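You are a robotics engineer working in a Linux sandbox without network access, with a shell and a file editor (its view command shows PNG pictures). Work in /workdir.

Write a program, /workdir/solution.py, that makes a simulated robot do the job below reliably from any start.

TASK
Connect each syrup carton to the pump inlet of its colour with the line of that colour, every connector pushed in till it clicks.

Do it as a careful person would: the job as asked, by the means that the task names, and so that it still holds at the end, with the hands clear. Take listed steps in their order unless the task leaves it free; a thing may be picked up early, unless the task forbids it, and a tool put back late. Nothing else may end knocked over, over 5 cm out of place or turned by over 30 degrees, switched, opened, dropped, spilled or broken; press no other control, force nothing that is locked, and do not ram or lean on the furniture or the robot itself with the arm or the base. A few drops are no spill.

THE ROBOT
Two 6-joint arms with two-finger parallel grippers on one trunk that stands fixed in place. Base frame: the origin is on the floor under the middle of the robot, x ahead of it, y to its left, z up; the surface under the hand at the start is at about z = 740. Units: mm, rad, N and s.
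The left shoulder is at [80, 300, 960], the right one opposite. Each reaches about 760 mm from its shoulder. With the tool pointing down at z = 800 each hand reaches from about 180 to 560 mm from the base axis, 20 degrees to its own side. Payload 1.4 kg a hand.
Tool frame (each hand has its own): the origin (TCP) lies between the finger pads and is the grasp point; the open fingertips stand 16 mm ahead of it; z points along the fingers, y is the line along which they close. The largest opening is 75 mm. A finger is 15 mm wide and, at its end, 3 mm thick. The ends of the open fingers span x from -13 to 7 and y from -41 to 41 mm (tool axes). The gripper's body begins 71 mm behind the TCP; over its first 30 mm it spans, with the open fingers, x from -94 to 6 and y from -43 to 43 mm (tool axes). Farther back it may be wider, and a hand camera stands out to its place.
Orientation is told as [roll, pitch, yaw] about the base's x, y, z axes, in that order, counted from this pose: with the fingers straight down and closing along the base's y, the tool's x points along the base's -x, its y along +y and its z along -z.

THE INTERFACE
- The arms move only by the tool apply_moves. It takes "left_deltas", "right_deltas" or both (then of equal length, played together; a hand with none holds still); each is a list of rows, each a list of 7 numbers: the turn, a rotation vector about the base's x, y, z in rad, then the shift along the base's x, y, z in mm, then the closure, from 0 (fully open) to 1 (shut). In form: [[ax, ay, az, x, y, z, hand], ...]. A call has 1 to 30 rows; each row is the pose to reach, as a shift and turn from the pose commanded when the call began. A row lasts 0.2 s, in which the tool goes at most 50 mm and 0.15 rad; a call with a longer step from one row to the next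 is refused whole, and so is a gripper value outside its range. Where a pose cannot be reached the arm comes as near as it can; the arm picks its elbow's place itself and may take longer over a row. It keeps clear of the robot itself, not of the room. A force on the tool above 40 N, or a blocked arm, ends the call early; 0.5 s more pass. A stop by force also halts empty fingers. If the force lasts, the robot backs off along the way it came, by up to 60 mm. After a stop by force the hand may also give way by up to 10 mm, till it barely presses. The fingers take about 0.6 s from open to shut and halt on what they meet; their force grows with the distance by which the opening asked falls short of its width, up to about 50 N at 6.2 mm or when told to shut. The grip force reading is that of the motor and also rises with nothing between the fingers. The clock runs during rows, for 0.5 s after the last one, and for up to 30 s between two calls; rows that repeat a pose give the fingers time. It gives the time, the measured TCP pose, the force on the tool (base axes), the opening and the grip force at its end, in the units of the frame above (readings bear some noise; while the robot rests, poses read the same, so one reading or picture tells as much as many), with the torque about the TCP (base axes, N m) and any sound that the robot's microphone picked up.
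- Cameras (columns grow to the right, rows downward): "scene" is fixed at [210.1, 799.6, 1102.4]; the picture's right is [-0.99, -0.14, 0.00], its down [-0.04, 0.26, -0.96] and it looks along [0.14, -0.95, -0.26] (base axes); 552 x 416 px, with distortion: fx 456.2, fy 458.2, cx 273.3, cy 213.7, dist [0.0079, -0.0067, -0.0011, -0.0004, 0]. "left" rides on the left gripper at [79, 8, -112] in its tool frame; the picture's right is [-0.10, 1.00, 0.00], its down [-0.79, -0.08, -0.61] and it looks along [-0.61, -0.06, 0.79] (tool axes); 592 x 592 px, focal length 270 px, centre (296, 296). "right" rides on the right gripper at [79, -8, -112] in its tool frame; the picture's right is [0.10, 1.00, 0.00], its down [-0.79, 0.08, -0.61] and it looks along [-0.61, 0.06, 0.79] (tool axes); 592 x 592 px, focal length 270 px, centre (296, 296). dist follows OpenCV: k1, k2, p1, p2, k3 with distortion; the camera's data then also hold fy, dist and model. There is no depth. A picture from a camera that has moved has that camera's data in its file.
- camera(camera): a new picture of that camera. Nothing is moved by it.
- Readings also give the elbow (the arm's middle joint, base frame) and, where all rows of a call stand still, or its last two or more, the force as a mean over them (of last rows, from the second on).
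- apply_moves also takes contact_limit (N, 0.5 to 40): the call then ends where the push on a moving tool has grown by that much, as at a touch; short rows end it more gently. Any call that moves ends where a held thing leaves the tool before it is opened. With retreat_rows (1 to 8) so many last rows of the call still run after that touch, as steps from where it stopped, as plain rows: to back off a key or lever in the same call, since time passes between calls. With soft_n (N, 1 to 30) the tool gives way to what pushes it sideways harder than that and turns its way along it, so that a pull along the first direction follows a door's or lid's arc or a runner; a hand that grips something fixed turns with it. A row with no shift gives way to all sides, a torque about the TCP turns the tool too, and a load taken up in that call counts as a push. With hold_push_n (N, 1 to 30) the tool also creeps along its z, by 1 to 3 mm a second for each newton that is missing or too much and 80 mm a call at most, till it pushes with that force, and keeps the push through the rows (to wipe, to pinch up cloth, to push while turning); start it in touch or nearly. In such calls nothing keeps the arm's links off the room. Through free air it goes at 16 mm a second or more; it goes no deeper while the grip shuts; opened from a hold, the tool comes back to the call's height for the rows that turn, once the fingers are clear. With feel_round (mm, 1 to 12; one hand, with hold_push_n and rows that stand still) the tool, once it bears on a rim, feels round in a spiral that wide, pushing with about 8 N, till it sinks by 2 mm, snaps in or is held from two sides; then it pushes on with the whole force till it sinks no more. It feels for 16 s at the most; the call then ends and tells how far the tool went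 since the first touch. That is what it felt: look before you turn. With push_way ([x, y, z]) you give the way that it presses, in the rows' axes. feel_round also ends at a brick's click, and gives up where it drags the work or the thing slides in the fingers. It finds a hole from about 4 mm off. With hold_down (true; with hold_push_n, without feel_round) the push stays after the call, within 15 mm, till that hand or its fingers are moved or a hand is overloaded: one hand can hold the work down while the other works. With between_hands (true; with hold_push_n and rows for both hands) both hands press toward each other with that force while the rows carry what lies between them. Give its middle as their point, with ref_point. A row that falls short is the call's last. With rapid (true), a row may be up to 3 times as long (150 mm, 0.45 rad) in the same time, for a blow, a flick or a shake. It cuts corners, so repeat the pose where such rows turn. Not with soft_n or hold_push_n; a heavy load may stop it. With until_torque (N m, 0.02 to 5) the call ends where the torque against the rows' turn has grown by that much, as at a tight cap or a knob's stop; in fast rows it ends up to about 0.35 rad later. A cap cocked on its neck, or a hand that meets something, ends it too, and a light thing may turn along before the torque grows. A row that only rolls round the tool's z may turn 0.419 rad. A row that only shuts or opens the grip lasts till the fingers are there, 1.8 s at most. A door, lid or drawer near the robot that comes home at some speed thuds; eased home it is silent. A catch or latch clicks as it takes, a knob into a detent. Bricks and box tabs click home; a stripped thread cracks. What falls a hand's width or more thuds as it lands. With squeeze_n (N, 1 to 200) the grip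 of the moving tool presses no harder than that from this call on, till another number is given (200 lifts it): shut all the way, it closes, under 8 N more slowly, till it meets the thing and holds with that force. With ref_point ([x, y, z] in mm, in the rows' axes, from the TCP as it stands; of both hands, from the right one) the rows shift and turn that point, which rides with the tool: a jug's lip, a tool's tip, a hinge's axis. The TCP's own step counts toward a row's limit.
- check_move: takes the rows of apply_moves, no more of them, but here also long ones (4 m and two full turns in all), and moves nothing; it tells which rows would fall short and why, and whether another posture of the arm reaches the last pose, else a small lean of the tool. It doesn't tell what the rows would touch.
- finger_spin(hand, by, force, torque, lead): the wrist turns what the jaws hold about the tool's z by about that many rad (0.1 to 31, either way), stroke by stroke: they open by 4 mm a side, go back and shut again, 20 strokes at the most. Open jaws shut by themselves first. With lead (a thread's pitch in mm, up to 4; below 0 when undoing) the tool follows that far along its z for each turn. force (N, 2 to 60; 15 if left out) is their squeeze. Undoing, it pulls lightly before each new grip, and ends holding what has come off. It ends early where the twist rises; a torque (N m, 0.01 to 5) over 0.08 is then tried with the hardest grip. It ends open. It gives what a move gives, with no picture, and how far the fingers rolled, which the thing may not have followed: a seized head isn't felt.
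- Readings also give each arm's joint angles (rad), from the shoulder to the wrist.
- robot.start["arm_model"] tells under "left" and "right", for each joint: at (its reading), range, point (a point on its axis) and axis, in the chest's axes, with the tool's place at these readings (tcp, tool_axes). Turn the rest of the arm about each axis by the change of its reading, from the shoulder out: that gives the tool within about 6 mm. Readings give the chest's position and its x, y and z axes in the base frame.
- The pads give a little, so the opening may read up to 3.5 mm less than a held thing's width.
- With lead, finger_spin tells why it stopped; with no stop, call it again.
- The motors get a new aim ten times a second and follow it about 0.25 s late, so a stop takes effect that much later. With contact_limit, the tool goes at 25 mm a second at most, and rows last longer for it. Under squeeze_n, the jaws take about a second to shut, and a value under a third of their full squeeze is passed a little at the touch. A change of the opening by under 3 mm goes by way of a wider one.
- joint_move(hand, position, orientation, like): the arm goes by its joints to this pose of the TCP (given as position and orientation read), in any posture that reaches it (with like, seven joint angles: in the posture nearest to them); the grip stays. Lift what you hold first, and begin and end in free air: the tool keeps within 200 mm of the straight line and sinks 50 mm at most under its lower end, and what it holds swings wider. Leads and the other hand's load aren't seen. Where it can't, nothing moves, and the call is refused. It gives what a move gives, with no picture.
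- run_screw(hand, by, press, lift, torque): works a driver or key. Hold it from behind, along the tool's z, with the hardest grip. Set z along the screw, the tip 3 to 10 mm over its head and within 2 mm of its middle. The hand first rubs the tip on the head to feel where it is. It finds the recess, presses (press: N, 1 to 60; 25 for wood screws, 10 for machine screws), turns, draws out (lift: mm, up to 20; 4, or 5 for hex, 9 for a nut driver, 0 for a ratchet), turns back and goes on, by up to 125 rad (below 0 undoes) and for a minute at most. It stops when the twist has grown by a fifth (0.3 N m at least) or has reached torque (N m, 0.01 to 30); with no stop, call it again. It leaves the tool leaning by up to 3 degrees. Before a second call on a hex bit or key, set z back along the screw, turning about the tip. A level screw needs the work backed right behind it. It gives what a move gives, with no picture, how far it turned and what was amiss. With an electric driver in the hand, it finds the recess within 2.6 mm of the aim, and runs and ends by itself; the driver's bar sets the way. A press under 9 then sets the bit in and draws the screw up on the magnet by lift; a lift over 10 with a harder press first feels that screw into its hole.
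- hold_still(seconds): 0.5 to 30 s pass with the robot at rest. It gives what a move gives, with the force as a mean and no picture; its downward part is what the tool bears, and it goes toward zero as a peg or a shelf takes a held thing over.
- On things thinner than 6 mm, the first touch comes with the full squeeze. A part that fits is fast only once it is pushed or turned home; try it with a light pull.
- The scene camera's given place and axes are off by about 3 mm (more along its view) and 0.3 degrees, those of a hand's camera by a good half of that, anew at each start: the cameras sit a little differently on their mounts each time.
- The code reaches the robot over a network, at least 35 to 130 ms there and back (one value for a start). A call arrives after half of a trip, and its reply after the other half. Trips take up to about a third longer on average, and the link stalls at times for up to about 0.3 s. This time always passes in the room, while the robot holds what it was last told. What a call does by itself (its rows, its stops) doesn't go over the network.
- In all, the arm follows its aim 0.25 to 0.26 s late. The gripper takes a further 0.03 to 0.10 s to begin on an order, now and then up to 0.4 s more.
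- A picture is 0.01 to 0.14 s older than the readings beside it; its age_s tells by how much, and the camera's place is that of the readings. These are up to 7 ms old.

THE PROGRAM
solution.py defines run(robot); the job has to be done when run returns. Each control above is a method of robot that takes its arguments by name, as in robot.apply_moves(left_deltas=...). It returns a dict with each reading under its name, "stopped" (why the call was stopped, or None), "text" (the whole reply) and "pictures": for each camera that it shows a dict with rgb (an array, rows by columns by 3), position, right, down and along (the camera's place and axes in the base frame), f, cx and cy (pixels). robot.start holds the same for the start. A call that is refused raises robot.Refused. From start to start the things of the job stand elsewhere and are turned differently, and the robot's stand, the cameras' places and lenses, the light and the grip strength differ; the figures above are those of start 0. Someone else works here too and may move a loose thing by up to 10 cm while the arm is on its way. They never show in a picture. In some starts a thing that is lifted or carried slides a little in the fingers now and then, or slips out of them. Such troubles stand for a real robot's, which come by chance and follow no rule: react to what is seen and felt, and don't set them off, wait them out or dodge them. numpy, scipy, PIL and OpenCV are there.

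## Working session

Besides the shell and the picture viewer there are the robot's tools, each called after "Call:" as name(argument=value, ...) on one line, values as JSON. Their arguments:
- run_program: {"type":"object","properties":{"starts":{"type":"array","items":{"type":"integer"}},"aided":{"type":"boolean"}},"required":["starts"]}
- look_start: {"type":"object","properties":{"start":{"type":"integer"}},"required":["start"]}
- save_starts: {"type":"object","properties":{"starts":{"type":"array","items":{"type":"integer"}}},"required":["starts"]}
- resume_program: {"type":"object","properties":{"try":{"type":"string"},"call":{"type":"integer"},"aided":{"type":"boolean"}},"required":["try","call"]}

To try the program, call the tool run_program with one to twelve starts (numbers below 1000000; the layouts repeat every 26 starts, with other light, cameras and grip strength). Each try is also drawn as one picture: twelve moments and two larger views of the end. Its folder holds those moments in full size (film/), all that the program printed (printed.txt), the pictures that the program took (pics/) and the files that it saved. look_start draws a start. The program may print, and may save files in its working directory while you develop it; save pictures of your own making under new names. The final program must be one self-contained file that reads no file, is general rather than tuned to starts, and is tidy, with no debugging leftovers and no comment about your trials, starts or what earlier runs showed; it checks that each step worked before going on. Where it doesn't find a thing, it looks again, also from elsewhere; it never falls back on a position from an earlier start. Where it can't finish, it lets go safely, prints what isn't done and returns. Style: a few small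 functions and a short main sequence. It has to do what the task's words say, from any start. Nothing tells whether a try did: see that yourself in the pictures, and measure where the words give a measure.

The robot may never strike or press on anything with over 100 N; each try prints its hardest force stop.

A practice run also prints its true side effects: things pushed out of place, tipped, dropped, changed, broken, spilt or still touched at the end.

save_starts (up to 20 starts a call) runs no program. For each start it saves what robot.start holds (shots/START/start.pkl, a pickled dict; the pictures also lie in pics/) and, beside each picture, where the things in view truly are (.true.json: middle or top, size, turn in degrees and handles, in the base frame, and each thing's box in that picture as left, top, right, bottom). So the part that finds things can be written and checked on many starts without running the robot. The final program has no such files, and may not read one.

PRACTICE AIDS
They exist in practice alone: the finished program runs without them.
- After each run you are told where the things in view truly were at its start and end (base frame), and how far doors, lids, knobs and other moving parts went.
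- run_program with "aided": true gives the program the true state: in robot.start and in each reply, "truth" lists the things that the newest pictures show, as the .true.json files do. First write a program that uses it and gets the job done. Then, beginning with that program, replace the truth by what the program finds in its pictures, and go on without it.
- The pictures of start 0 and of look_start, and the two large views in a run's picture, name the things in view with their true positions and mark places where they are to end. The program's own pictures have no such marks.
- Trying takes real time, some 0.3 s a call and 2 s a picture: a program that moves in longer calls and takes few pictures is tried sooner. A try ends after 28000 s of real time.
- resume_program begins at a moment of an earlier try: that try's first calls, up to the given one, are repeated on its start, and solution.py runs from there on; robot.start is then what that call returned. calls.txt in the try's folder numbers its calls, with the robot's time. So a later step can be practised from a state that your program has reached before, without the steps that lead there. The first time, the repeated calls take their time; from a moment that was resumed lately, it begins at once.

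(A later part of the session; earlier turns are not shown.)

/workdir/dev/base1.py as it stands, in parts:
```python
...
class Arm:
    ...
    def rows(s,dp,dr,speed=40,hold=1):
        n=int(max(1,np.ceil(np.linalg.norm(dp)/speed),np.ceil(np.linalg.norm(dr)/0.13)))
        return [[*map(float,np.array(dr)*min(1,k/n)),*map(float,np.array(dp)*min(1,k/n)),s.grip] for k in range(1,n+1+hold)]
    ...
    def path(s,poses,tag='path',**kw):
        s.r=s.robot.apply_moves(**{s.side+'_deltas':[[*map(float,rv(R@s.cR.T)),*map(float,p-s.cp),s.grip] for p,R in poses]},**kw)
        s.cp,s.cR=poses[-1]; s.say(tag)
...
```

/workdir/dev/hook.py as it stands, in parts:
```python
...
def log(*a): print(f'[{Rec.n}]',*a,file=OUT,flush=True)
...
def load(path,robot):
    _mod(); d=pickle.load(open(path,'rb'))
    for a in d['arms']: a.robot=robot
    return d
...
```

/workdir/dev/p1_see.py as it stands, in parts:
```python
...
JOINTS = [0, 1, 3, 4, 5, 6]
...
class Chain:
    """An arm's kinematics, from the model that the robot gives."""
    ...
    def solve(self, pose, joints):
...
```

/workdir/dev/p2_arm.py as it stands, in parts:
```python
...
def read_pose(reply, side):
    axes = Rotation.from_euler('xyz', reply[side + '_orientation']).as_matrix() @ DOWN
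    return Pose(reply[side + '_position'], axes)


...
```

Call:
run_program(starts=[53,54,59,60,61,62,64,67,71,72,58,77], aided=true)

```text
start 53: the program ran to its end; ended at 710 s after 465 calls; force stops 9, the hardest at 40 N; side effects: none; picture: runs/024_start53/film.png
truly, at the start (base frame, mm): red syrup line middle [277.0, 145.0, 743.0]; red connector middle [334.0, 244.0, 748.0], turned 129.0 degrees; red connector middle [386.0, 178.0, 748.0], turned 129.0 degrees; green syrup line middle [319.0, -45.0, 744.0]; green connector middle [428.0, -13.0, 748.0], turned 85.0 degrees; green connector middle [421.0, -96.0, 748.0], turned 85.0 degrees; orange syrup line middle [367.0, 28.0, 752.0]; orange connector middle [483.0, 46.0, 748.0], turned 122.0 degrees; orange connector middle [439.0, 117.0, 748.0], turned 121.0 degrees; yellow syrup line middle [311.0, -223.0, 744.0]; yellow connector middle [384.0, -310.0, 748.0], turned 62.0 degrees; yellow connector middle [424.0, -236.0, 748.0], turned 62.0 degrees; cranberry syrup carton middle [596.0, 288.0, 820.0], turned -87.0 degrees; napkin caddy middle [467.0, 482.0, 758.0], turned -90.0 degrees; lime syrup carton middle [586.0, 150.0, 820.0], turned -88.0 degrees; orange syrup carton middle [602.0, -203.0, 820.0], turned -90.0 degrees
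truly, at the end (base frame, mm): red syrup line middle [436.0, 148.0, 780.0]; red connector middle [519.0, 289.0, 790.0], turned 93.0 degrees; red connector middle [518.0, 9.0, 790.0], turned 88.0 degrees; green syrup line middle [415.0, 109.0, 769.0]; green connector middle [518.0, 154.0, 789.0], turned 91.0 degrees; green connector middle [518.0, 64.0, 790.0], turned 90.0 degrees; orange syrup line middle [410.0, -150.0, 774.0]; orange connector middle [519.0, -203.0, 789.0], turned 89.0 degrees; orange connector middle [517.0, -104.0, 790.0], turned 90.0 degrees; yellow syrup line middle [431.0, -182.0, 786.0]; yellow connector middle [519.0, -314.0, 790.0], turned 88.0 degrees; yellow connector middle [518.0, -49.0, 790.0], turned 92.0 degrees; valve sleeve middle [322.0, -522.0, 760.0], turned 90.0 degrees; valve piston middle [427.0, -522.0, 768.0], turned 90.0 degrees; valve sleeve middle [322.0, -577.0, 760.0], turned 90.0 degrees; napkin caddy middle [467.0, 482.0, 758.0], turned -90.0 degrees
the green port of the carton was not seen
All eight connectors clicked in.

start 54: the program ran to its end; ended at 516 s after 354 calls; force stops 15, the hardest at 58 N; side effects: none; picture: runs/024_start54/film.png
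truly, at the start (base frame, mm): red syrup line middle [318.0, 182.0, 744.0]; red connector middle [416.0, 238.0, 748.0], turned 98.0 degrees; red connector middle [428.0, 155.0, 748.0], turned 98.0 degrees; green syrup line middle [293.0, -123.0, 745.0]; green connector middle [410.0, -112.0, 749.0], turned 75.0 degrees; green connector middle [379.0, -196.0, 748.0], turned 72.0 degrees; orange syrup line middle [286.0, -14.0, 746.0]; orange connector middle [397.0, -9.0, 748.0], turned 114.0 degrees; orange connector middle [368.0, 65.0, 748.0], turned 113.0 degrees; yellow syrup line middle [244.0, -335.0, 744.0]; yellow connector middle [356.0, -312.0, 748.0], turned 123.0 degrees; yellow connector middle [309.0, -242.0, 748.0], turned 123.0 degrees; lime syrup carton middle [552.0, 163.0, 820.0], turned -90.0 degrees; orange syrup carton middle [552.0, -203.0, 820.0], turned -90.0 degrees; cranberry syrup carton middle [552.0, 275.0, 820.0], turned -90.0 degrees; tonic syrup carton middle [552.0, -315.0, 820.0], turned -90.0 degrees
truly, at the end (base frame, mm): red syrup line middle [381.0, 142.0, 779.0]; red connector middle [467.0, 276.0, 790.0], turned 92.0 degrees; red connector middle [468.0, 9.0, 790.0], turned 88.0 degrees; green syrup line middle [365.0, 106.0, 764.0]; green connector middle [468.0, 162.0, 789.0], turned 92.0 degrees; green connector middle [468.0, 64.0, 790.0], turned 90.0 degrees; orange syrup line middle [365.0, -152.0, 770.0]; orange connector middle [469.0, -203.0, 789.0], turned 89.0 degrees; orange connector middle [468.0, -104.0, 790.0], turned 90.0 degrees; yellow syrup line middle [381.0, -181.0, 780.0]; yellow connector middle [468.0, -314.0, 790.0], turned 87.0 degrees; yellow connector middle [468.0, -49.0, 790.0], turned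 92.0 degrees; valve piston middle [377.0, -522.0, 768.0], turned 90.0 degrees; valve sleeve middle [272.0, -522.0, 760.0], turned 90.0 degrees; napkin caddy middle [417.0, 482.0, 758.0], turned -90.0 degrees; valve piston middle [377.0, -577.0, 768.0], turned 90.0 degrees
the yellow connector was not gripped
All eight connectors clicked in.

start 59: the program ran to its end; ended at 517 s after 339 calls; force stops 1, the hardest at 40 N; side effects: none; picture: runs/024_start59/film.png
truly, at the start (base frame, mm): red syrup line middle [267.0, 245.0, 743.0]; red connector middle [381.0, 242.0, 748.0], turned 67.0 degrees; red connector middle [347.0, 164.0, 748.0], turned 67.0 degrees; green syrup line middle [315.0, -136.0, 746.0]; green connector middle [407.0, -71.0, 748.0], turned 104.0 degrees; green connector middle [427.0, -146.0, 748.0], turned 106.0 degrees; orange syrup line middle [370.0, 85.0, 744.0]; orange connector middle [463.0, 24.0, 748.0], turned 76.0 degrees; orange connector middle [484.0, 106.0, 748.0], turned 75.0 degrees; yellow syrup line middle [280.0, -202.0, 744.0]; yellow connector middle [353.0, -285.0, 748.0], turned 64.0 degrees; yellow connector middle [394.0, -216.0, 749.0], turned 62.0 degrees; orange syrup carton middle [602.0, -203.0, 820.0], turned -90.0 degrees; tonic syrup carton middle [602.0, -315.0, 820.0], turned -90.0 degrees; lime syrup carton middle [602.0, 163.0, 820.0], turned -90.0 degrees; cranberry syrup carton middle [602.0, 275.0, 820.0], turned -90.0 degrees
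truly, at the end (base frame, mm): red syrup line middle [432.0, 140.0, 780.0]; red connector middle [519.0, 274.0, 790.0], turned 93.0 degrees; red connector middle [518.0, 8.0, 790.0], turned 89.0 degrees; green syrup line middle [415.0, 113.0, 770.0]; green connector middle [519.0, 163.0, 790.0], turned 90.0 degrees; green connector middle [518.0, 64.0, 790.0], turned 90.0 degrees; orange syrup line middle [415.0, -157.0, 769.0]; orange connector middle [519.0, -203.0, 789.0], turned 89.0 degrees; orange connector middle [518.0, -104.0, 790.0], turned 90.0 degrees; yellow syrup line middle [431.0, -180.0, 781.0]; yellow connector middle [519.0, -314.0, 790.0], turned 87.0 degrees; yellow connector middle [518.0, -48.0, 790.0], turned 91.0 degrees; valve sleeve middle [322.0, -522.0, 760.0], turned 90.0 degrees; valve piston middle [427.0, -522.0, 768.0], turned 90.0 degrees; napkin caddy middle [467.0, 482.0, 758.0], turned -90.0 degrees; valve sleeve middle [322.0, -577.0, 760.0], turned 90.0 degrees
the red connector was not gripped
All eight connectors clicked in.

start 60: the program ran to its end; ended at 502 s after 313 calls; force stops 5, the hardest at 49 N; side effects: none; picture: runs/024_start60/film.png
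truly, at the start (base frame, mm): red syrup line middle [335.0, 257.0, 744.0]; red connector middle [435.0, 310.0, 748.0], turned 96.0 degrees; red connector middle [444.0, 227.0, 748.0], turned 96.0 degrees; green syrup line middle [331.0, -32.0, 745.0]; green connector middle [431.0, 19.0, 749.0], turned 94.0 degrees; green connector middle [442.0, -72.0, 748.0], turned 91.0 degrees; orange syrup line middle [332.0, 77.0, 746.0]; orange connector middle [444.0, 68.0, 748.0], turned 108.0 degrees; orange connector middle [420.0, 156.0, 748.0], turned 112.0 degrees; yellow syrup line middle [349.0, -250.0, 744.0]; yellow connector middle [459.0, -221.0, 748.0], turned 127.0 degrees; yellow connector middle [409.0, -154.0, 748.0], turned 127.0 degrees; valve piston middle [427.0, -472.0, 768.0], turned 90.0 degrees; tonic syrup carton middle [602.0, -265.0, 820.0], turned -90.0 degrees; valve sleeve middle [322.0, -472.0, 760.0], turned 90.0 degrees; valve piston middle [427.0, -527.0, 768.0], turned 90.0 degrees
truly, at the end (base frame, mm): red syrup line middle [432.0, 191.0, 780.0]; red connector middle [519.0, 324.0, 790.0], turned 92.0 degrees; red connector middle [518.0, 58.0, 790.0], turned 89.0 degrees; green syrup line middle [415.0, 157.0, 769.0]; green connector middle [518.0, 202.0, 789.0], turned 91.0 degrees; green connector middle [518.0, 114.0, 790.0], turned 90.0 degrees; orange syrup line middle [415.0, -103.0, 770.0]; orange connector middle [519.0, -153.0, 789.0], turned 89.0 degrees; orange connector middle [518.0, -54.0, 790.0], turned 90.0 degrees; yellow syrup line middle [432.0, -132.0, 780.0]; yellow connector middle [519.0, -264.0, 790.0], turned 88.0 degrees; yellow connector middle [518.0, 1.0, 790.0], turned 92.0 degrees; valve sleeve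 middle [322.0, -472.0, 760.0], turned 90.0 degrees; valve piston middle [427.0, -472.0, 768.0], turned 90.0 degrees; valve sleeve middle [322.0, -527.0, 760.0], turned 90.0 degrees; valve piston middle [427.0, -527.0, 768.0], turned 90.0 degrees
All eight connectors clicked in.

start 61: the program ran to its end; ended at 585 s after 394 calls; force stops 11, the hardest at 60 N; side effects: none; picture: runs/024_start61/film.png
truly, at the start (base frame, mm): red syrup line middle [227.0, 54.0, 743.0]; red connector middle [322.0, 117.0, 748.0], turned 102.0 degrees; red connector middle [339.0, 34.0, 748.0], turned 102.0 degrees; green syrup line middle [308.0, -155.0, 744.0]; green connector middle [417.0, -141.0, 749.0], turned 73.0 degrees; green connector middle [402.0, -226.0, 748.0], turned 74.0 degrees; orange syrup line middle [338.0, -69.0, 746.0]; orange connector middle [450.0, -69.0, 748.0], turned 112.0 degrees; orange connector middle [421.0, 9.0, 748.0], turned 112.0 degrees; yellow syrup line middle [254.0, -323.0, 744.0]; yellow connector middle [345.0, -392.0, 748.0], turned 75.0 degrees; yellow connector middle [367.0, -310.0, 748.0], turned 75.0 degrees; orange syrup carton middle [538.0, -246.0, 820.0], turned -86.0 degrees; cranberry syrup carton middle [539.0, 231.0, 820.0], turned -86.0 degrees; napkin caddy middle [417.0, 432.0, 758.0], turned -90.0 degrees; tonic syrup carton middle [552.0, -365.0, 820.0], turned -90.0 degrees
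truly, at the end (base frame, mm): red syrup line middle [385.0, 96.0, 780.0]; red connector middle [469.0, 235.0, 790.0], turned 94.0 degrees; red connector middle [468.0, -42.0, 790.0], turned 89.0 degrees; green syrup line middle [364.0, 62.0, 768.0]; green connector middle [466.0, 115.0, 789.0], turned 90.0 degrees; green connector middle [468.0, 14.0, 790.0], turned 90.0 degrees; orange syrup line middle [363.0, -194.0, 766.0]; orange connector middle [463.0, -243.0, 789.0], turned 89.0 degrees; orange connector middle [468.0, -154.0, 790.0], turned 90.0 degrees; yellow syrup line middle [380.0, -230.0, 780.0]; yellow connector middle [467.0, -363.0, 790.0], turned 86.0 degrees; yellow connector middle [468.0, -98.0, 790.0], turned 91.0 degrees; napkin caddy middle [417.0, 432.0, 758.0], turned -90.0 degrees; valve sleeve middle [272.0, -572.0, 760.0], turned 90.0 degrees; valve piston middle [377.0, -572.0, 768.0], turned 90.0 degrees; tonic syrup carton middle [552.0, -365.0, 820.0], turned -90.0 degrees
All eight connectors clicked in.

start 62: the program ran to its end; ended at 554 s after 373 calls; force stops 2, the hardest at 40 N; side effects: none; picture: runs/024_start62/film.png
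truly, at the start (base frame, mm): red syrup line middle [373.0, 408.0, 744.0]; red connector middle [485.0, 390.0, 748.0], turned 59.0 degrees; red connector middle [442.0, 318.0, 748.0], turned 59.0 degrees; green syrup line middle [361.0, 19.0, 748.0]; green connector middle [450.0, 87.0, 748.0], turned 105.0 degrees; green connector middle [475.0, 6.0, 748.0], turned 105.0 degrees; orange syrup line middle [330.0, 147.0, 745.0]; orange connector middle [442.0, 124.0, 750.0], turned 101.0 degrees; orange connector middle [425.0, 218.0, 748.0], turned 105.0 degrees; yellow syrup line middle [318.0, -228.0, 744.0]; yellow connector middle [428.0, -199.0, 748.0], turned 126.0 degrees; yellow connector middle [379.0, -131.0, 748.0], turned 126.0 degrees; valve piston middle [427.0, -422.0, 768.0], turned 90.0 degrees; valve sleeve middle [322.0, -422.0, 760.0], turned 90.0 degrees; valve piston middle [427.0, -477.0, 768.0], turned 90.0 degrees; tonic syrup carton middle [584.0, -212.0, 820.0], turned -90.0 degrees
truly, at the end (base frame, mm): red syrup line middle [435.0, 245.0, 778.0]; red connector middle [519.0, 384.0, 790.0], turned 92.0 degrees; red connector middle [518.0, 109.0, 790.0], turned 88.0 degrees; green syrup line middle [414.0, 211.0, 774.0]; green connector middle [518.0, 257.0, 790.0], turned 90.0 degrees; green connector middle [518.0, 164.0, 790.0], turned 90.0 degrees; orange syrup line middle [415.0, -50.0, 770.0]; orange connector middle [519.0, -97.0, 789.0], turned 89.0 degrees; orange connector middle [518.0, -4.0, 790.0], turned 90.0 degrees; yellow syrup line middle [430.0, -80.0, 779.0]; yellow connector middle [517.0, -213.0, 790.0], turned 87.0 degrees; yellow connector middle [518.0, 51.0, 790.0], turned 92.0 degrees; valve sleeve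 middle [322.0, -422.0, 760.0], turned 90.0 degrees; valve sleeve middle [322.0, -477.0, 760.0], turned 90.0 degrees; valve piston middle [427.0, -422.0, 768.0], turned 90.0 degrees; valve sleeve middle [322.0, -532.0, 760.0], turned 90.0 degrees
a connector is out of reach
the green line is caught
All eight connectors clicked in.

start 64: the program ran to its end; ended at 903 s after 601 calls; force stops 13, the hardest at 49 N; side effects: none; picture: runs/024_start64/film.png
truly, at the start (base frame, mm): red syrup line middle [341.0, 138.0, 746.0]; red connector middle [401.0, 228.0, 748.0], turned 123.0 degrees; red connector middle [448.0, 173.0, 749.0], turned 129.0 degrees; green syrup line middle [353.0, -44.0, 744.0]; green connector middle [461.0, -24.0, 748.0], turned 77.0 degrees; green connector middle [452.0, -104.0, 748.0], turned 80.0 degrees; orange syrup line middle [351.0, 79.0, 748.0]; orange connector middle [449.0, 45.0, 749.0], turned 93.0 degrees; orange connector middle [463.0, 109.0, 748.0], turned 88.0 degrees; yellow syrup line middle [330.0, -223.0, 744.0]; yellow connector middle [431.0, -276.0, 748.0], turned 84.0 degrees; yellow connector middle [440.0, -192.0, 748.0], turned 84.0 degrees; valve sleeve middle [322.0, -522.0, 760.0], turned 90.0 degrees; valve sleeve middle [322.0, -577.0, 760.0], turned 90.0 degrees; valve piston middle [427.0, -522.0, 768.0], turned 90.0 degrees; valve sleeve middle [322.0, -632.0, 760.0], turned 90.0 degrees
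truly, at the end (base frame, mm): red syrup line middle [431.0, 140.0, 779.0]; red connector middle [519.0, 274.0, 790.0], turned 94.0 degrees; red connector middle [518.0, 9.0, 790.0], turned 88.0 degrees; green syrup line middle [414.0, 109.0, 769.0]; green connector middle [519.0, 155.0, 789.0], turned 91.0 degrees; green connector middle [517.0, 64.0, 790.0], turned 90.0 degrees; orange syrup line middle [415.0, -151.0, 768.0]; orange connector middle [518.0, -203.0, 789.0], turned 89.0 degrees; orange connector middle [518.0, -104.0, 790.0], turned 90.0 degrees; yellow syrup line middle [432.0, -181.0, 780.0]; yellow connector middle [519.0, -314.0, 790.0], turned 88.0 degrees; yellow connector middle [518.0, -49.0, 790.0], turned 91.0 degrees; valve sleeve middle [322.0, -522.0, 760.0], turned 90.0 degrees; valve piston middle [427.0, -522.0, 768.0], turned 90.0 degrees; valve sleeve middle [322.0, -577.0, 760.0], turned 90.0 degrees; napkin caddy middle [467.0, 482.0, 758.0], turned -90.0 degrees
the red line holds the hand back
the green line holds the hand back
the green line holds the hand back
the green line holds the hand back
the green line holds the hand back
the orange line holds the hand back
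the orange line holds the hand back
All eight connectors clicked in.

start 67: the program ran to its end; ended at 575 s after 377 calls; force stops 12, the hardest at 51 N; side effects: none; picture: runs/024_start67/film.png
truly, at the start (base frame, mm): red syrup line middle [256.0, 139.0, 743.0]; red connector middle [363.0, 175.0, 748.0], turned 86.0 degrees; red connector middle [359.0, 85.0, 748.0], turned 83.0 degrees; green syrup line middle [364.0, -145.0, 744.0]; green connector middle [451.0, -81.0, 748.0], turned 113.0 degrees; green connector middle [484.0, -158.0, 748.0], turned 113.0 degrees; orange syrup line middle [333.0, 89.0, 746.0]; orange connector middle [443.0, 61.0, 748.0], turned 97.0 degrees; orange connector middle [431.0, 138.0, 748.0], turned 94.0 degrees; yellow syrup line middle [263.0, -285.0, 743.0]; yellow connector middle [376.0, -294.0, 748.0], turned 107.0 degrees; yellow connector middle [352.0, -214.0, 748.0], turned 107.0 degrees; valve sleeve middle [322.0, -522.0, 760.0], turned 90.0 degrees; valve sleeve middle [322.0, -577.0, 760.0], turned 90.0 degrees; valve piston middle [427.0, -522.0, 768.0], turned 90.0 degrees; valve sleeve middle [322.0, -632.0, 760.0], turned 90.0 degrees
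truly, at the end (base frame, mm): red syrup line middle [433.0, 143.0, 781.0]; red connector middle [519.0, 278.0, 790.0], turned 92.0 degrees; red connector middle [518.0, 9.0, 790.0], turned 88.0 degrees; green syrup line middle [416.0, 123.0, 770.0]; green connector middle [519.0, 149.0, 790.0], turned 90.0 degrees; green connector middle [518.0, 64.0, 790.0], turned 90.0 degrees; orange syrup line middle [414.0, -153.0, 770.0]; orange connector middle [518.0, -203.0, 789.0], turned 89.0 degrees; orange connector middle [518.0, -104.0, 790.0], turned 90.0 degrees; yellow syrup line middle [431.0, -181.0, 780.0]; yellow connector middle [519.0, -314.0, 790.0], turned 87.0 degrees; yellow connector middle [518.0, -49.0, 790.0], turned 92.0 degrees; valve sleeve middle [322.0, -522.0, 760.0], turned 90.0 degrees; valve piston middle [427.0, -522.0, 768.0], turned 90.0 degrees; valve sleeve middle [322.0, -577.0, 760.0], turned 90.0 degrees; napkin caddy middle [467.0, 482.0, 758.0], turned -90.0 degrees
the yellow connector was not gripped
All eight connectors clicked in.

start 71: the program ran to its end; ended at 572 s after 357 calls; force stops 13, the hardest at 56 N; side effects: none; picture: runs/024_start71/film.png
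truly, at the start (base frame, mm): red syrup line middle [278.0, 125.0, 744.0]; red connector middle [390.0, 142.0, 748.0], turned 77.0 degrees; red connector middle [371.0, 60.0, 748.0], turned 77.0 degrees; green syrup line middle [296.0, -159.0, 746.0]; green connector middle [417.0, -156.0, 748.0], turned 62.0 degrees; green connector middle [378.0, -231.0, 748.0], turned 63.0 degrees; orange syrup line middle [258.0, -52.0, 744.0]; orange connector middle [359.0, -102.0, 748.0], turned 86.0 degrees; orange connector middle [366.0, -18.0, 748.0], turned 85.0 degrees; yellow syrup line middle [283.0, -383.0, 744.0]; yellow connector middle [394.0, -404.0, 748.0], turned 101.0 degrees; yellow connector middle [378.0, -321.0, 748.0], turned 101.0 degrees; napkin caddy middle [417.0, 382.0, 758.0], turned -90.0 degrees; orange syrup carton middle [531.0, -293.0, 820.0], turned -87.0 degrees; cranberry syrup carton middle [527.0, 183.0, 820.0], turned -85.0 degrees; tonic syrup carton middle [538.0, -419.0, 820.0], turned -91.0 degrees
truly, at the end (base frame, mm): red syrup line middle [384.0, 48.0, 783.0]; red connector middle [468.0, 189.0, 790.0], turned 94.0 degrees; red connector middle [468.0, -91.0, 790.0], turned 87.0 degrees; green syrup line middle [364.0, -3.0, 772.0]; green connector middle [469.0, 62.0, 789.0], turned 91.0 degrees; green connector middle [468.0, -36.0, 790.0], turned 90.0 degrees; orange syrup line middle [365.0, -246.0, 770.0]; orange connector middle [469.0, -290.0, 789.0], turned 89.0 degrees; orange connector middle [468.0, -204.0, 790.0], turned 90.0 degrees; yellow syrup line middle [382.0, -283.0, 781.0]; yellow connector middle [469.0, -418.0, 790.0], turned 87.0 degrees; yellow connector middle [468.0, -148.0, 790.0], turned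 91.0 degrees; napkin caddy middle [417.0, 382.0, 758.0], turned -90.0 degrees; tonic syrup carton middle [553.0, -420.0, 820.0], turned -90.0 degrees; orange syrup carton middle [553.0, -291.0, 820.0], turned -90.0 degrees; valve piston middle [377.0, -622.0, 768.0], turned 90.0 degrees
All eight connectors clicked in.

start 72: the program ran to its end; ended at 608 s after 411 calls; force stops 6, the hardest at 45 N; side effects: none; picture: runs/024_start72/film.png
truly, at the start (base frame, mm): red syrup line middle [352.0, 185.0, 744.0]; red connector middle [456.0, 228.0, 748.0], turned 91.0 degrees; red connector middle [458.0, 144.0, 748.0], turned 91.0 degrees; green syrup line middle [342.0, -242.0, 744.0]; green connector middle [434.0, -203.0, 748.0], turned 89.0 degrees; green connector middle [456.0, -254.0, 748.0], turned 102.0 degrees; orange syrup line middle [378.0, -98.0, 744.0]; orange connector middle [494.0, -83.0, 748.0], turned 117.0 degrees; orange connector middle [453.0, -29.0, 748.0], turned 107.0 degrees; yellow syrup line middle [263.0, -335.0, 745.0]; yellow connector middle [381.0, -340.0, 748.0], turned 108.0 degrees; yellow connector middle [342.0, -247.0, 749.0], turned 118.0 degrees; orange syrup carton middle [594.0, -245.0, 820.0], turned -96.0 degrees; napkin caddy middle [467.0, 432.0, 758.0], turned -90.0 degrees; cranberry syrup carton middle [602.0, 225.0, 820.0], turned -90.0 degrees; tonic syrup carton middle [602.0, -365.0, 820.0], turned -90.0 degrees
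truly, at the end (base frame, mm): red syrup line middle [431.0, 91.0, 778.0]; red connector middle [518.0, 225.0, 790.0], turned 93.0 degrees; red connector middle [518.0, -41.0, 790.0], turned 88.0 degrees; green syrup line middle [415.0, 56.0, 767.0]; green connector middle [519.0, 103.0, 789.0], turned 91.0 degrees; green connector middle [518.0, 14.0, 790.0], turned 90.0 degrees; orange syrup line middle [416.0, -194.0, 765.0]; orange connector middle [518.0, -251.0, 790.0], turned 88.0 degrees; orange connector middle [518.0, -154.0, 790.0], turned 90.0 degrees; yellow syrup line middle [432.0, -232.0, 780.0]; yellow connector middle [519.0, -365.0, 790.0], turned 89.0 degrees; yellow connector middle [518.0, -98.0, 790.0], turned 91.0 degrees; valve sleeve middle [322.0, -572.0, 760.0], turned 90.0 degrees; napkin caddy middle [467.0, 432.0, 758.0], turned -90.0 degrees; valve piston middle [427.0, -572.0, 768.0], turned 90.0 degrees; valve sleeve middle [322.0, -627.0, 760.0], turned 90.0 degrees
the yellow line is caught
All eight connectors clicked in.

start 58: the program ran to its end; ended at 850 s after 587 calls; force stops 6, the hardest at 40 N; side effects: none; picture: runs/024_start58/film.png
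truly, at the start (base frame, mm): red syrup line middle [258.0, 183.0, 743.0]; red connector middle [336.0, 260.0, 748.0], turned 112.0 degrees; red connector middle [373.0, 191.0, 749.0], turned 114.0 degrees; green syrup line middle [291.0, -34.0, 744.0]; green connector middle [403.0, -15.0, 748.0], turned 78.0 degrees; green connector middle [385.0, -98.0, 748.0], turned 78.0 degrees; orange syrup line middle [350.0, 166.0, 744.0]; orange connector middle [432.0, 88.0, 748.0], turned 69.0 degrees; orange connector middle [463.0, 166.0, 748.0], turned 68.0 degrees; yellow syrup line middle [357.0, -255.0, 744.0]; yellow connector middle [469.0, -277.0, 748.0], turned 101.0 degrees; yellow connector middle [454.0, -194.0, 748.0], turned 101.0 degrees; valve sleeve middle [322.0, -522.0, 760.0], turned 90.0 degrees; valve sleeve middle [322.0, -577.0, 760.0], turned 90.0 degrees; valve piston middle [427.0, -522.0, 768.0], turned 90.0 degrees; valve sleeve middle [322.0, -632.0, 760.0], turned 90.0 degrees
truly, at the end (base frame, mm): red syrup line middle [411.0, 88.0, 759.0]; red connector middle [508.0, 189.0, 748.0], turned 116.0 degrees; red connector middle [518.0, 8.0, 790.0], turned 90.0 degrees; green syrup line middle [417.0, 91.0, 774.0]; green connector middle [519.0, 158.0, 790.0], turned 93.0 degrees; green connector middle [518.0, 63.0, 790.0], turned 92.0 degrees; orange syrup line middle [415.0, -148.0, 767.0]; orange connector middle [518.0, -201.0, 789.0], turned 88.0 degrees; orange connector middle [518.0, -104.0, 790.0], turned 90.0 degrees; yellow syrup line middle [431.0, -181.0, 779.0]; yellow connector middle [519.0, -314.0, 790.0], turned 87.0 degrees; yellow connector middle [518.0, -49.0, 790.0], turned 92.0 degrees; valve sleeve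 middle [322.0, -522.0, 760.0], turned 90.0 degrees; valve piston middle [427.0, -522.0, 768.0], turned 90.0 degrees; valve sleeve middle [322.0, -577.0, 760.0], turned 90.0 degrees; napkin caddy middle [469.0, 486.0, 758.0], turned -91.0 degrees
the red line is caught
the red line is caught
a connector is out of reach
the green line is caught
the green line holds the hand back
the green connector is not where it was seen
the orange line is caught
the orange line holds the hand back
a connector is out of reach
a connector is out of reach
Not done: red line to the carton

start 77: the program ran to its end; ended at 1186 s after 790 calls; force stops 27, the hardest at 63 N; side effects: none; picture: runs/024_start77/film.png
truly, at the start (base frame, mm): red syrup line middle [304.0, 210.0, 745.0]; red connector middle [419.0, 201.0, 748.0], turned 64.0 degrees; red connector middle [378.0, 125.0, 749.0], turned 64.0 degrees; green syrup line middle [301.0, -155.0, 746.0]; green connector middle [389.0, -74.0, 748.0], turned 114.0 degrees; green connector middle [409.0, -157.0, 748.0], turned 113.0 degrees; orange syrup line middle [365.0, 86.0, 744.0]; orange connector middle [443.0, 3.0, 748.0], turned 64.0 degrees; orange connector middle [479.0, 79.0, 748.0], turned 65.0 degrees; yellow syrup line middle [355.0, -260.0, 746.0]; yellow connector middle [440.0, -341.0, 748.0], turned 63.0 degrees; yellow connector middle [456.0, -276.0, 749.0], turned 58.0 degrees; orange syrup carton middle [602.0, -253.0, 820.0], turned -90.0 degrees; lime syrup carton middle [602.0, 113.0, 820.0], turned -90.0 degrees; tonic syrup carton middle [594.0, -374.0, 820.0], turned -92.0 degrees; cranberry syrup carton middle [602.0, 225.0, 820.0], turned -90.0 degrees
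truly, at the end (base frame, mm): red syrup line middle [431.0, 90.0, 777.0]; red connector middle [519.0, 224.0, 790.0], turned 93.0 degrees; red connector middle [518.0, -41.0, 790.0], turned 88.0 degrees; green syrup line middle [414.0, 62.0, 773.0]; green connector middle [519.0, 111.0, 790.0], turned 90.0 degrees; green connector middle [518.0, 14.0, 790.0], turned 90.0 degrees; orange syrup line middle [415.0, -203.0, 769.0]; orange connector middle [519.0, -253.0, 789.0], turned 89.0 degrees; orange connector middle [519.0, -154.0, 790.0], turned 90.0 degrees; yellow syrup line middle [434.0, -236.0, 780.0]; yellow connector middle [519.0, -375.0, 790.0], turned 86.0 degrees; yellow connector middle [518.0, -99.0, 790.0], turned 92.0 degrees; valve sleeve middle [322.0, -572.0, 760.0], turned 90.0 degrees; napkin caddy middle [467.0, 432.0, 758.0], turned -90.0 degrees; valve piston middle [427.0, -572.0, 768.0], turned 90.0 degrees; valve sleeve middle [322.0, -627.0, 760.0], turned 90.0 degrees
the orange line is caught
the red connector was not gripped
the red connector was not gripped
the red connector was not gripped
the red connector was not gripped
the green line is caught
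the green connector did not go into the carton
All eight connectors clicked in.
```

```bash
cd /workdir; cat > dev/t27.py <<'E'
# force stops by kind of call
import sys,re,glob,pickle,numpy as np,collections
for d in sorted(glob.glob(f'runs/{sys.argv[1]}_*')):
    L=pickle.load(open(d+'/log.pkl','rb')); out=[]
    for n,name,kw,r in L[1:]:
        if r.get('stopped') and 'force' in r['stopped']:
            k=[k for k in kw if 'deltas' in k][0]; rows=np.array(kw[k]); s=k[:-7]
            kind='grip' if not rows[:,:6].any() else 'move'
            out.append(f"{n}{kind[0]}{s[0]}:{re.search(r'at (\d+) N',r['stopped']).group(1)}"+(f"/op{r[s+'_opening']:.0f}" if kind=='grip' else ''))
    print(d[-2:],' '.join(out))
E
python3 dev/t27.py 024
```

```text
53 86ml:40 159ml:40 160ml:40 161ml:40 162ml:40 223ml:40 224ml:40 225ml:40 293mr:40
54 23mr:40 27gr:40/op31 45mr:42 46mr:58 47mr:49 72ml:40 73ml:40 74ml:40 125mr:40 126mr:44 127mr:54 128mr:58 142mr:42 143mr:53 253gl:40/op26
58 127gl:40/op30 206ml:40 210gl:40/op17 248gl:40/op25 400gr:40/op24 469mr:40
59 27gr:40/op16
60 28mr:40 29mr:40 58ml:44 59ml:49 197ml:40
61 40gr:40/op28 55mr:48 56mr:60 99gl:40/op20 168mr:40 171mr:40 202mr:40 204mr:47 205mr:51 234ml:40 238gl:40/op16
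62 18ml:40 131ml:40
64 31mr:40 35gr:40/op27 74gl:40/op15 106ml:49 160gl:42/op16 180gl:40/op15 242ml:40 290gl:40/op27 321gl:40/op20 386gr:41/op22 411gr:40/op15 441gr:40/op16 482gr:40/op16
67 37mr:40 40mr:48 68ml:40 70ml:43 71ml:51 171ml:40 206mr:41 207mr:51 223gr:40/op29 241mr:40 268mr:40 269mr:40
71 18ml:40 37mr:40 53mr:40 57gr:40/op15 87ml:40 88ml:52 89ml:49 90ml:56 141mr:41 188mr:46 221ml:40 223ml:42 224ml:51
72 18ml:40 40gr:40/op25 112ml:45 148gr:40/op16 182mr:40 227gr:40/op32
77 30gr:40/op32 160mr:49 161mr:52 162mr:51 196gr:40/op19 278gr:40/op15 440ml:45 441ml:54 442ml:48 458ml:49 459ml:53 460ml:48 479ml:42 480ml:46 481ml:52 482ml:63 501ml:47 502ml:45 503ml:41 504ml:54 595ml:40 601ml:40 650ml:40 651ml:40 702ml:40 703ml:40 786ml:40
```

```bash
cd /workdir; show(){ awk -F'[][]' -v a=$2 -v b=$3 '$2>=a && $2<=b' runs/$1/dev.txt | grep -vE "carry" | sed 's/the force on the tool passed its limit//; s/(the readings.*//' | cut -c1-${4:-190}; }; show 024_start54 41 50 120; show 024_start54 68 78 120; show 024_start54 121 132 120;  show 024_start61 52 60 120; show 024_start77 436 444 120
```

```text
[41]    settle [-7.2 -2.4 -3.6 -0.2  1.4 -0.4]
[42]    settle [-3.7 -0.4 -2.3 -0.3  0.9  0.1]
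[43]    settle [-0.2 -0.9  0.2 -0.2  0.  -0. ]
[44]    bear [-9.5  0.9  1.1 -0.1  0.5 -0.1] [-12.3  -4.3  23.5]
[45]   >> apply_moves stopped in row 3 (right hand):  at 42 N 
[45]    bear [-9.7  0.5  1.8  0.1  0.3 -0.1] [-3.   0.7  5.3]
[46]   >> apply_moves stopped in row 3 (right hand):  at 58 N 
[46]    bear [-9.5  0.8  1.9  0.3 -0.   0. ] [-3.7  0.4  7.1]
[47]   >> apply_moves stopped in row 3 (right hand):  at 49 N 
[47]    bear [-10.    0.5   1.7   0.2  -0.   -0.1] [-3.1 -0.1  6.8]
[48]   shut [-9.6 -0.5  0.9  0.1 -0.1 -0.3] t=61 p=[ 361.5 -308.7  758. ] F=[-1.5  0.1  3.1] op=15.2
[69]   prefit [-0.3  0.1 -0.5] 2 1.0
[70]    settle [ 1.9 -0.1  1.3 -0.2 -0.4  0.2]
[71]    bear [-7.3  2.   1.4  0.6  1.2  0.1] [-8.1  2.2 17.3]
[72]   >> apply_moves stopped in row 2 (left hand):  at 40 N 
[72]    bear [-5.   1.9  1.8  0.5  0.6 -0.3] [-0.4 -0.4  3. ]
[73]   >> apply_moves stopped in row 2 (left hand):  at 40 N 
[73]    bear [-4.2  1.3  1.6  0.3  0.2 -0.4] [-1.8 -0.3  3. ]
[74]   >> apply_moves stopped in row 2 (left hand):  at 40 N 
[74]    bear [-3.4  0.6  1.4  0.2 -0.1 -0.2] [-2.1 -1.2  4.1]
[75]   shut [-3.4  0.9  0.5  0.2 -0.1 -0.1] t=102 p=[390.5 237.3 757.6] F=[-0.7 -0.2  1. ] op=15.2
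[78] dragged [([425.0, 357.0, 827.0], 0.0, 90), ([405.0, 208.0, 750.0], -32.0, 86)]
[122]   prefit [ 3.9  2.5 -1.3] -1 0.93
[123]    settle [ 2.8 -0.6  1.8 -0.2 -0.7 -0.4]
[124]    settle [ 0.5 -0.1  0.4  0.1 -0.2  0.2]
[125]   >> apply_moves stopped in row 5 (right hand):  at 40 N 
[125]    bear [-8.1 -2.1  2.4 -0.3  1.7  0.1] [-2.1  0.6 -2.5]
[126]   >> apply_moves stopped in row 3 (right hand):  at 44 N 
[126]    bear [-9.  -2.   1.6  0.5  0.3 -0.9] [-3.2 -1.1  2.8]
[127]   >> apply_moves stopped in row 3 (right hand):  at 54 N 
[127]    bear [-8.6 -1.8  1.6  0.1 -0.2 -0. ] [-0.9 -2.   2.6]
[128]   >> apply_moves stopped in row 3 (right hand):  at 58 N 
[128]    bear [-8.8 -1.7  1.6  0.3 -0.3  0. ] [-1.1  0.   1.8]
[129]   shut [-8.6 -2.2  0.6  0.3 -0.3 -0.1] t=189 p=[ 314.9 -220.8  757.7] F=[-0.8  0.   4.1] op=4.3
[131] SETBACK the yellow connector was not gripped
[52]    settle [-1.1  0.1 -1.1  0.1  0.2  0.2]
[53]    bear [-8.   2.9  0.7  0.6  1.3 -0.2] [-10.1   2.3  19.6]
[54]    bear [-7.   2.7  0.8  0.4  0.9 -0.1] [-17.2   5.2  28.2]
[55]   >> apply_moves stopped in row 2 (right hand):  at 48 N 
[55]    bear [-7.6  3.6  1.4  0.7  0.4  0.1] [-3.2  1.8  4.7]
[56]   >> apply_moves stopped in row 3 (right hand):  at 60 N 
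[56]    bear [-7.7  4.   1.7  0.6  0.   0.1] [-2.9  1.3  3. ]
[57]   shut [-7.7  4.   0.6  0.5  0.   0.1] t=79 p=[ 381.  -388.2  757.7] F=[-2.8  0.9  0. ] op=15.6
[60]   held [0.  1.5 0.  0.  0.5 0. ] 0.69 ['yelc', 'orac']
[436]    bear [-2.  19.3 -3.4  3.   1.1  2.4] [-12.   11.8   7.5]
[437]    bear [-2.1 13.3 -3.3  2.1  0.7  2.2] [-9.1 12.7  6.8]
[438]    bear [-1.7  9.6 -3.9  1.8  0.6  1.8] [-8.6 11.5  6.1]
[439]    bear [-2.3  9.4 15.7  1.9 -0.2  1.2] [-15.7  16.   23.2]
[440]   >> apply_moves stopped in row 4 (left hand):  at 45 N 
[440]    bear [-2.1 14.8 16.7  3.  -0.2  2.1] [-4.   1.2  4.4]
[441]   >> apply_moves stopped in row 4 (left hand):  at 54 N 
[441]    bear [-2.1 15.4 16.5  3.4 -0.4  2.4] [-2.6  1.7  4.9]
[442]   >> apply_moves stopped in row 4 (left hand):  at 48 N 
[442]    bear [-1.5 15.9 16.7  3.9 -0.8  2.7] [-3.3  1.8  4.2]
[443]   shut [-1.3 12.1 16.3  3.4 -1.   2.1] t=672 p=[491.5 130.6 773.4] F=[-1.1  1.   1.8] op=0.0
```

```bash
cd /workdir; cat > dev/t28.py <<'E'
# command minus measured joints (mrad) per call
import sys,pickle,numpy as np
sys.path.insert(0,'dev'); exec(open('dev/p1_see.py').read()); exec(open('dev/p2_arm.py').read())
np.set_printoptions(precision=1,suppress=True,linewidth=200)
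run,side,a,b=sys.argv[1],sys.argv[2],int(sys.argv[3]),int(sys.argv[4])
L=pickle.load(open(f'runs/{run}/log.pkl','rb')); ch=Chain(L[0][3],side); aim=read_pose(L[0][3],side)
for n,name,kw,r in L[1:b+1]:
    if name=='apply_moves':
        if side+'_deltas' in kw:
            rows=kw[side+'_deltas']; aim=aim+np.roll(np.array(rows[-1][:6]),3)
            if n>=a:
                q=np.array(r[side+'_joint angles'])[JOINTS]; qc=ch.solve(aim,q)
                print(n,len(rows),'q',(q*57.3).round(),'lag',((qc-q)*1000).round(),'cart',(aim-read_pose(r,side))[:3],'F',r[side+'_contact_force'],bool(r['stopped']))
        if r['stopped']: aim=read_pose(r,side)
E
python3 dev/t28.py 024_start54 right 39 48; python3 dev/t28.py 024_start54 left 68 75;  python3 dev/t28.py 022_start28 left 44 53
```

```text
40 5 q [ -6.  13. 162. -42.  81. -10.] lag [  9.  48.  -9. -70.  16.   8.] cart [ 8.6 -0.5 -1.6] F [0.1, -3.4, 5.2] False
41 5 q [ -6.  14. 162. -43.  80. -10.] lag [ 14.  48. -16. -65.  21.  10.] cart [10.4  0.2 -1. ] F [0.2, -3.4, 3.9] False
42 5 q [ -6.  14. 162. -43.  80. -10.] lag [ 10.  48. -14. -69.  17.  13.] cart [10.3 -0.1 -1. ] F [-0.4, -3.3, 4.0] False
43 5 q [ -6.  14. 162. -44.  80. -10.] lag [ 12.  49. -13. -64.  18.  15.] cart [ 9.7  0.8 -1.7] F [0.8, -3.3, 5.0] False
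44 5 q [ -5.  23. 164. -54.  80. -10.] lag [  8.  78. -45. -50.   8.  12.] cart [13.5  0.7 -6.7] F [-12.3, -4.3, 23.5] False
45 3 q [ -6.  23. 164. -55.  80. -10.] lag [ -1. 100. -87. -48. -21.  -0.] cart [26.8  0.9 -6.2] F [-3.0, 0.7, 5.3] True
46 3 q [ -6.  23. 164. -56.  79. -10.] lag [  12.  116. -119.  -13.   -3.   -5.] cart [ 31.    1.8 -11. ] F [-3.7, 0.4, 7.1] True
47 3 q [ -6.  23. 164. -56.  79. -10.] lag [  18.  132. -152.   35.   26.   -9.] cart [ 32.7  -1.6 -18. ] F [-3.1, -0.1, 6.8] True
48 2 q [ -6.  23. 164. -56.  80. -10.] lag [ 0.  1. -1.  0. -4. -1.] cart [-0.3  0.5 -0.2] F [-1.5, 0.1, 3.1] False
68 7 q [ 18.  10. 151. -27. 109.  16.] lag [ -7.  16.  11. -34.  11.   9.] cart [ 0.6  4.5 -3. ] F [0.1, -1.2, 3.3] False
70 5 q [ 18.  20. 151. -38. 111.  17.] lag [  8.  17.  11. -23.  13.  10.] cart [-4.  -0.2 -4.2] F [1.1, 2.3, 4.2] False
71 5 q [ 19.  26. 152. -43. 111.  17.] lag [  4.  49.  -5. -49.   1.  -4.] cart [ 1.  -1.3 -8. ] F [-8.1, 2.2, 17.3] False
72 2 q [ 19.  27. 152. -44. 111.  16.] lag [ -6.  65. -44. -59. -27.  -8.] cart [16.3 -7.5 -4.9] F [-0.4, -0.4, 3.0] True
73 2 q [ 19.  27. 152. -45. 110.  16.] lag [ -8.  77. -57. -59. -26.  23.] cart [19.2 -9.  -6.2] F [-1.8, -0.3, 3.0] True
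74 2 q [ 19.  27. 152. -46. 111.  17.] lag [-10.  85. -70. -52. -15.  24.] cart [21.9 -7.4 -7.1] F [-2.1, -1.2, 4.1] True
75 2 q [ 19.  27. 152. -46. 111.  17.] lag [-1.  1. -1. -1. -2. -1.] cart [ 0.   0.1 -0.3] F [-0.7, -0.2, 1.0] False
47 7 q [ 20.  -5. 132.  24.  98.  11.] lag [  4.  19.  19. -40.  18.  17.] cart [ 1.6  0.4 -8.4] F [0.1, 0.5, 4.0] False
49 7 q [ 18.   8. 151. -25. 110.  16.] lag [ -4.  15.  11. -40.  11.   9.] cart [ 1.1  2.4 -2.1] F [0.2, -1.7, 4.3] False
51 5 q [ 18.  19. 152. -37. 110.  16.] lag [  9.  17.  13. -28.  18. -14.] cart [-3.7  1.3 -4.4] F [0.6, 0.7, 5.2] False
52 5 q [ 19.  19. 152. -37. 111.  17.] lag [  0.  15.  14. -30.   9. -17.] cart [-2.4  2.7 -3.7] F [1.5, -0.3, 4.4] False
53 5 q [ 19.  26. 153. -45. 110.  16.] lag [ -5.  16.   6. -24. -18. -12.] cart [-1.3 -0.3 -3.4] F [-1.2, -1.3, 8.4] False
```

```bash
cd /workdir; show(){ awk -F'[][]' -v a=$2 -v b=$3 '$2>=a && $2<=b' runs/$1/dev.txt | sed 's/the force on the tool passed its limit//; s/(the readings.*//' | cut -c1-${4:-190}; }; for s in 64 58 77 62 72 53; do echo == $s; grep -B3 SETBACK runs/024_start$s/dev.txt | grep -E "SETBACK|settle|carry" | cut -c1-75 | awk '{printf "%s ",$0; if(/SETBACK/) print ""}' | tr -s ' ' | cut -c1-260; done
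```

```text
== 64
[89] settle [-8.3 0.3 -6.2 -0.1 2.3 -0. ] [90] settle [-7.9 -0.8 -6.2 0.3 2.1 0. ] [91] settle [-8.5 0.2 -8.3 -0.1 2.4 -0.1] [91] SETBACK the red line holds the hand back 
[196] settle [-8.7 3.9 -6. 1.2 2.4 0. ] [197] settle [-8.8 3.9 -5.8 1.5 2.3 0. ] [198] settle [-8.9 3.5 -6.7 0.9 2.7 0.1] [198] SETBACK the green line holds the hand back 
[271] settle [-7.9 0.4 -6.6 0.9 2.3 -0.7] [272] settle [-7.8 0.5 -7.2 1. 2.3 -0.8] [273] settle [-8.1 1.1 -8.1 0.8 2.2 -0.6] [273] SETBACK the green line holds the hand back 
[304] settle [-9. 6.4 -7.4 1.9 2.7 0. ] [305] settle [-9.5 6.3 -6.7 1.8 2.5 0.1] [306] settle [-9.2 7. -6.8 1.9 2.6 0. ] [306] SETBACK the green line holds the hand back 
[333] settle [-8.1 5.3 -6.3 1.5 2.2 -0.2] [334] settle [-8.1 4.1 -6.5 1.5 2.5 -0.1] [335] settle [-8.4 4.2 -6.6 1.3 2.4 0. ] [335] SETBACK the green line holds the hand back 
[424] settle [-11.7 -2.4 -7.8 -1.1 3. 0.3] [425] settle [-11. -3.1 -8.2 -0.8 3.1 0.2] [426] settle [-11.1 -3.3 -8.1 -1.2 3.3 0. ] [426] SETBACK the orange line holds the hand back 
[495] settle [-12.8 -0.2 -9. -1. 3.4 1.4] [496] settle [-13.3 -0.8 -9.4 -1. 3.5 1.1] [497] settle [-12.7 -1.7 -9.7 -0.7 3.6 1.2] [497] SETBACK the orange line holds the hand back 
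== 58
[109] carry [18.1 8.9 14.5] [454.4 320.1 840. ] [110] SETBACK the red line is caught 
[130] carry [-7.3 3.9 1.6] [445.1 361.1 840. ] [131] carry [-18.5 -1.9 -9.6] [448.3 321.5 840. ] [132] SETBACK the red line is caught 
[138] SETBACK a connector is out of reach 
[193] carry [26.2 -1. 15. ] [453.8 105. 840. ] [194] SETBACK the green line is caught 
[280] settle [-9.1 3. -6.5 1. 2.3 -0.4] [281] settle [-8.8 3.6 -6.9 1.2 2.3 -0.3] [282] settle [-8.4 3.9 -5.9 1.4 2.1 -0.4] [282] SETBACK the green line holds the hand back 
[290] SETBACK the green connector is not where it was seen 
[382] carry [ 21.3 -14.8 13.9] [ 448.9 -148.7 840. ] [383] SETBACK the orange line is caught 
[453] settle [-7.6 -2.7 -5.3 -1.2 2. 0. ] [454] settle [-7.9 -4.5 -5.9 -1.4 2.4 0. ] [455] settle [-7.7 -3.8 -6.4 -1.3 2. 0. ] [455] SETBACK the orange line holds the hand back 
[574] SETBACK a connector is out of reach 
[586] SETBACK a connector is out of reach 
== 77
[234] carry [20.7 3.2 10.3] [ 459.4 -208.6 840. ] [235] SETBACK the orange line is caught 
[445] SETBACK the red connector was not gripped 
[463] SETBACK the red connector was not gripped 
[485] SETBACK the red connector was not gripped 
[507] SETBACK the red connector was not gripped 
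[598] carry [-15. 16.6 -30.1] [455.7 64.6 840. ] [599] SETBACK the green line is caught 
[723] SETBACK the green connector did not go into the carton 
== 62
[80] SETBACK a connector is out of reach 
[159] carry [18.4 11.6 11.8] [467.4 209.4 840. ] [160] SETBACK the green line is caught 
== 72
[63] carry [26. -7.2 14.3] [ 452. -410.7 840. ] [64] SETBACK the yellow line is caught 
== 53
[210] settle [ 0.9 -1.1 -0.1 0.1 0.1 0.3] [211] SETBACK the green port of the carton was not seen 
```

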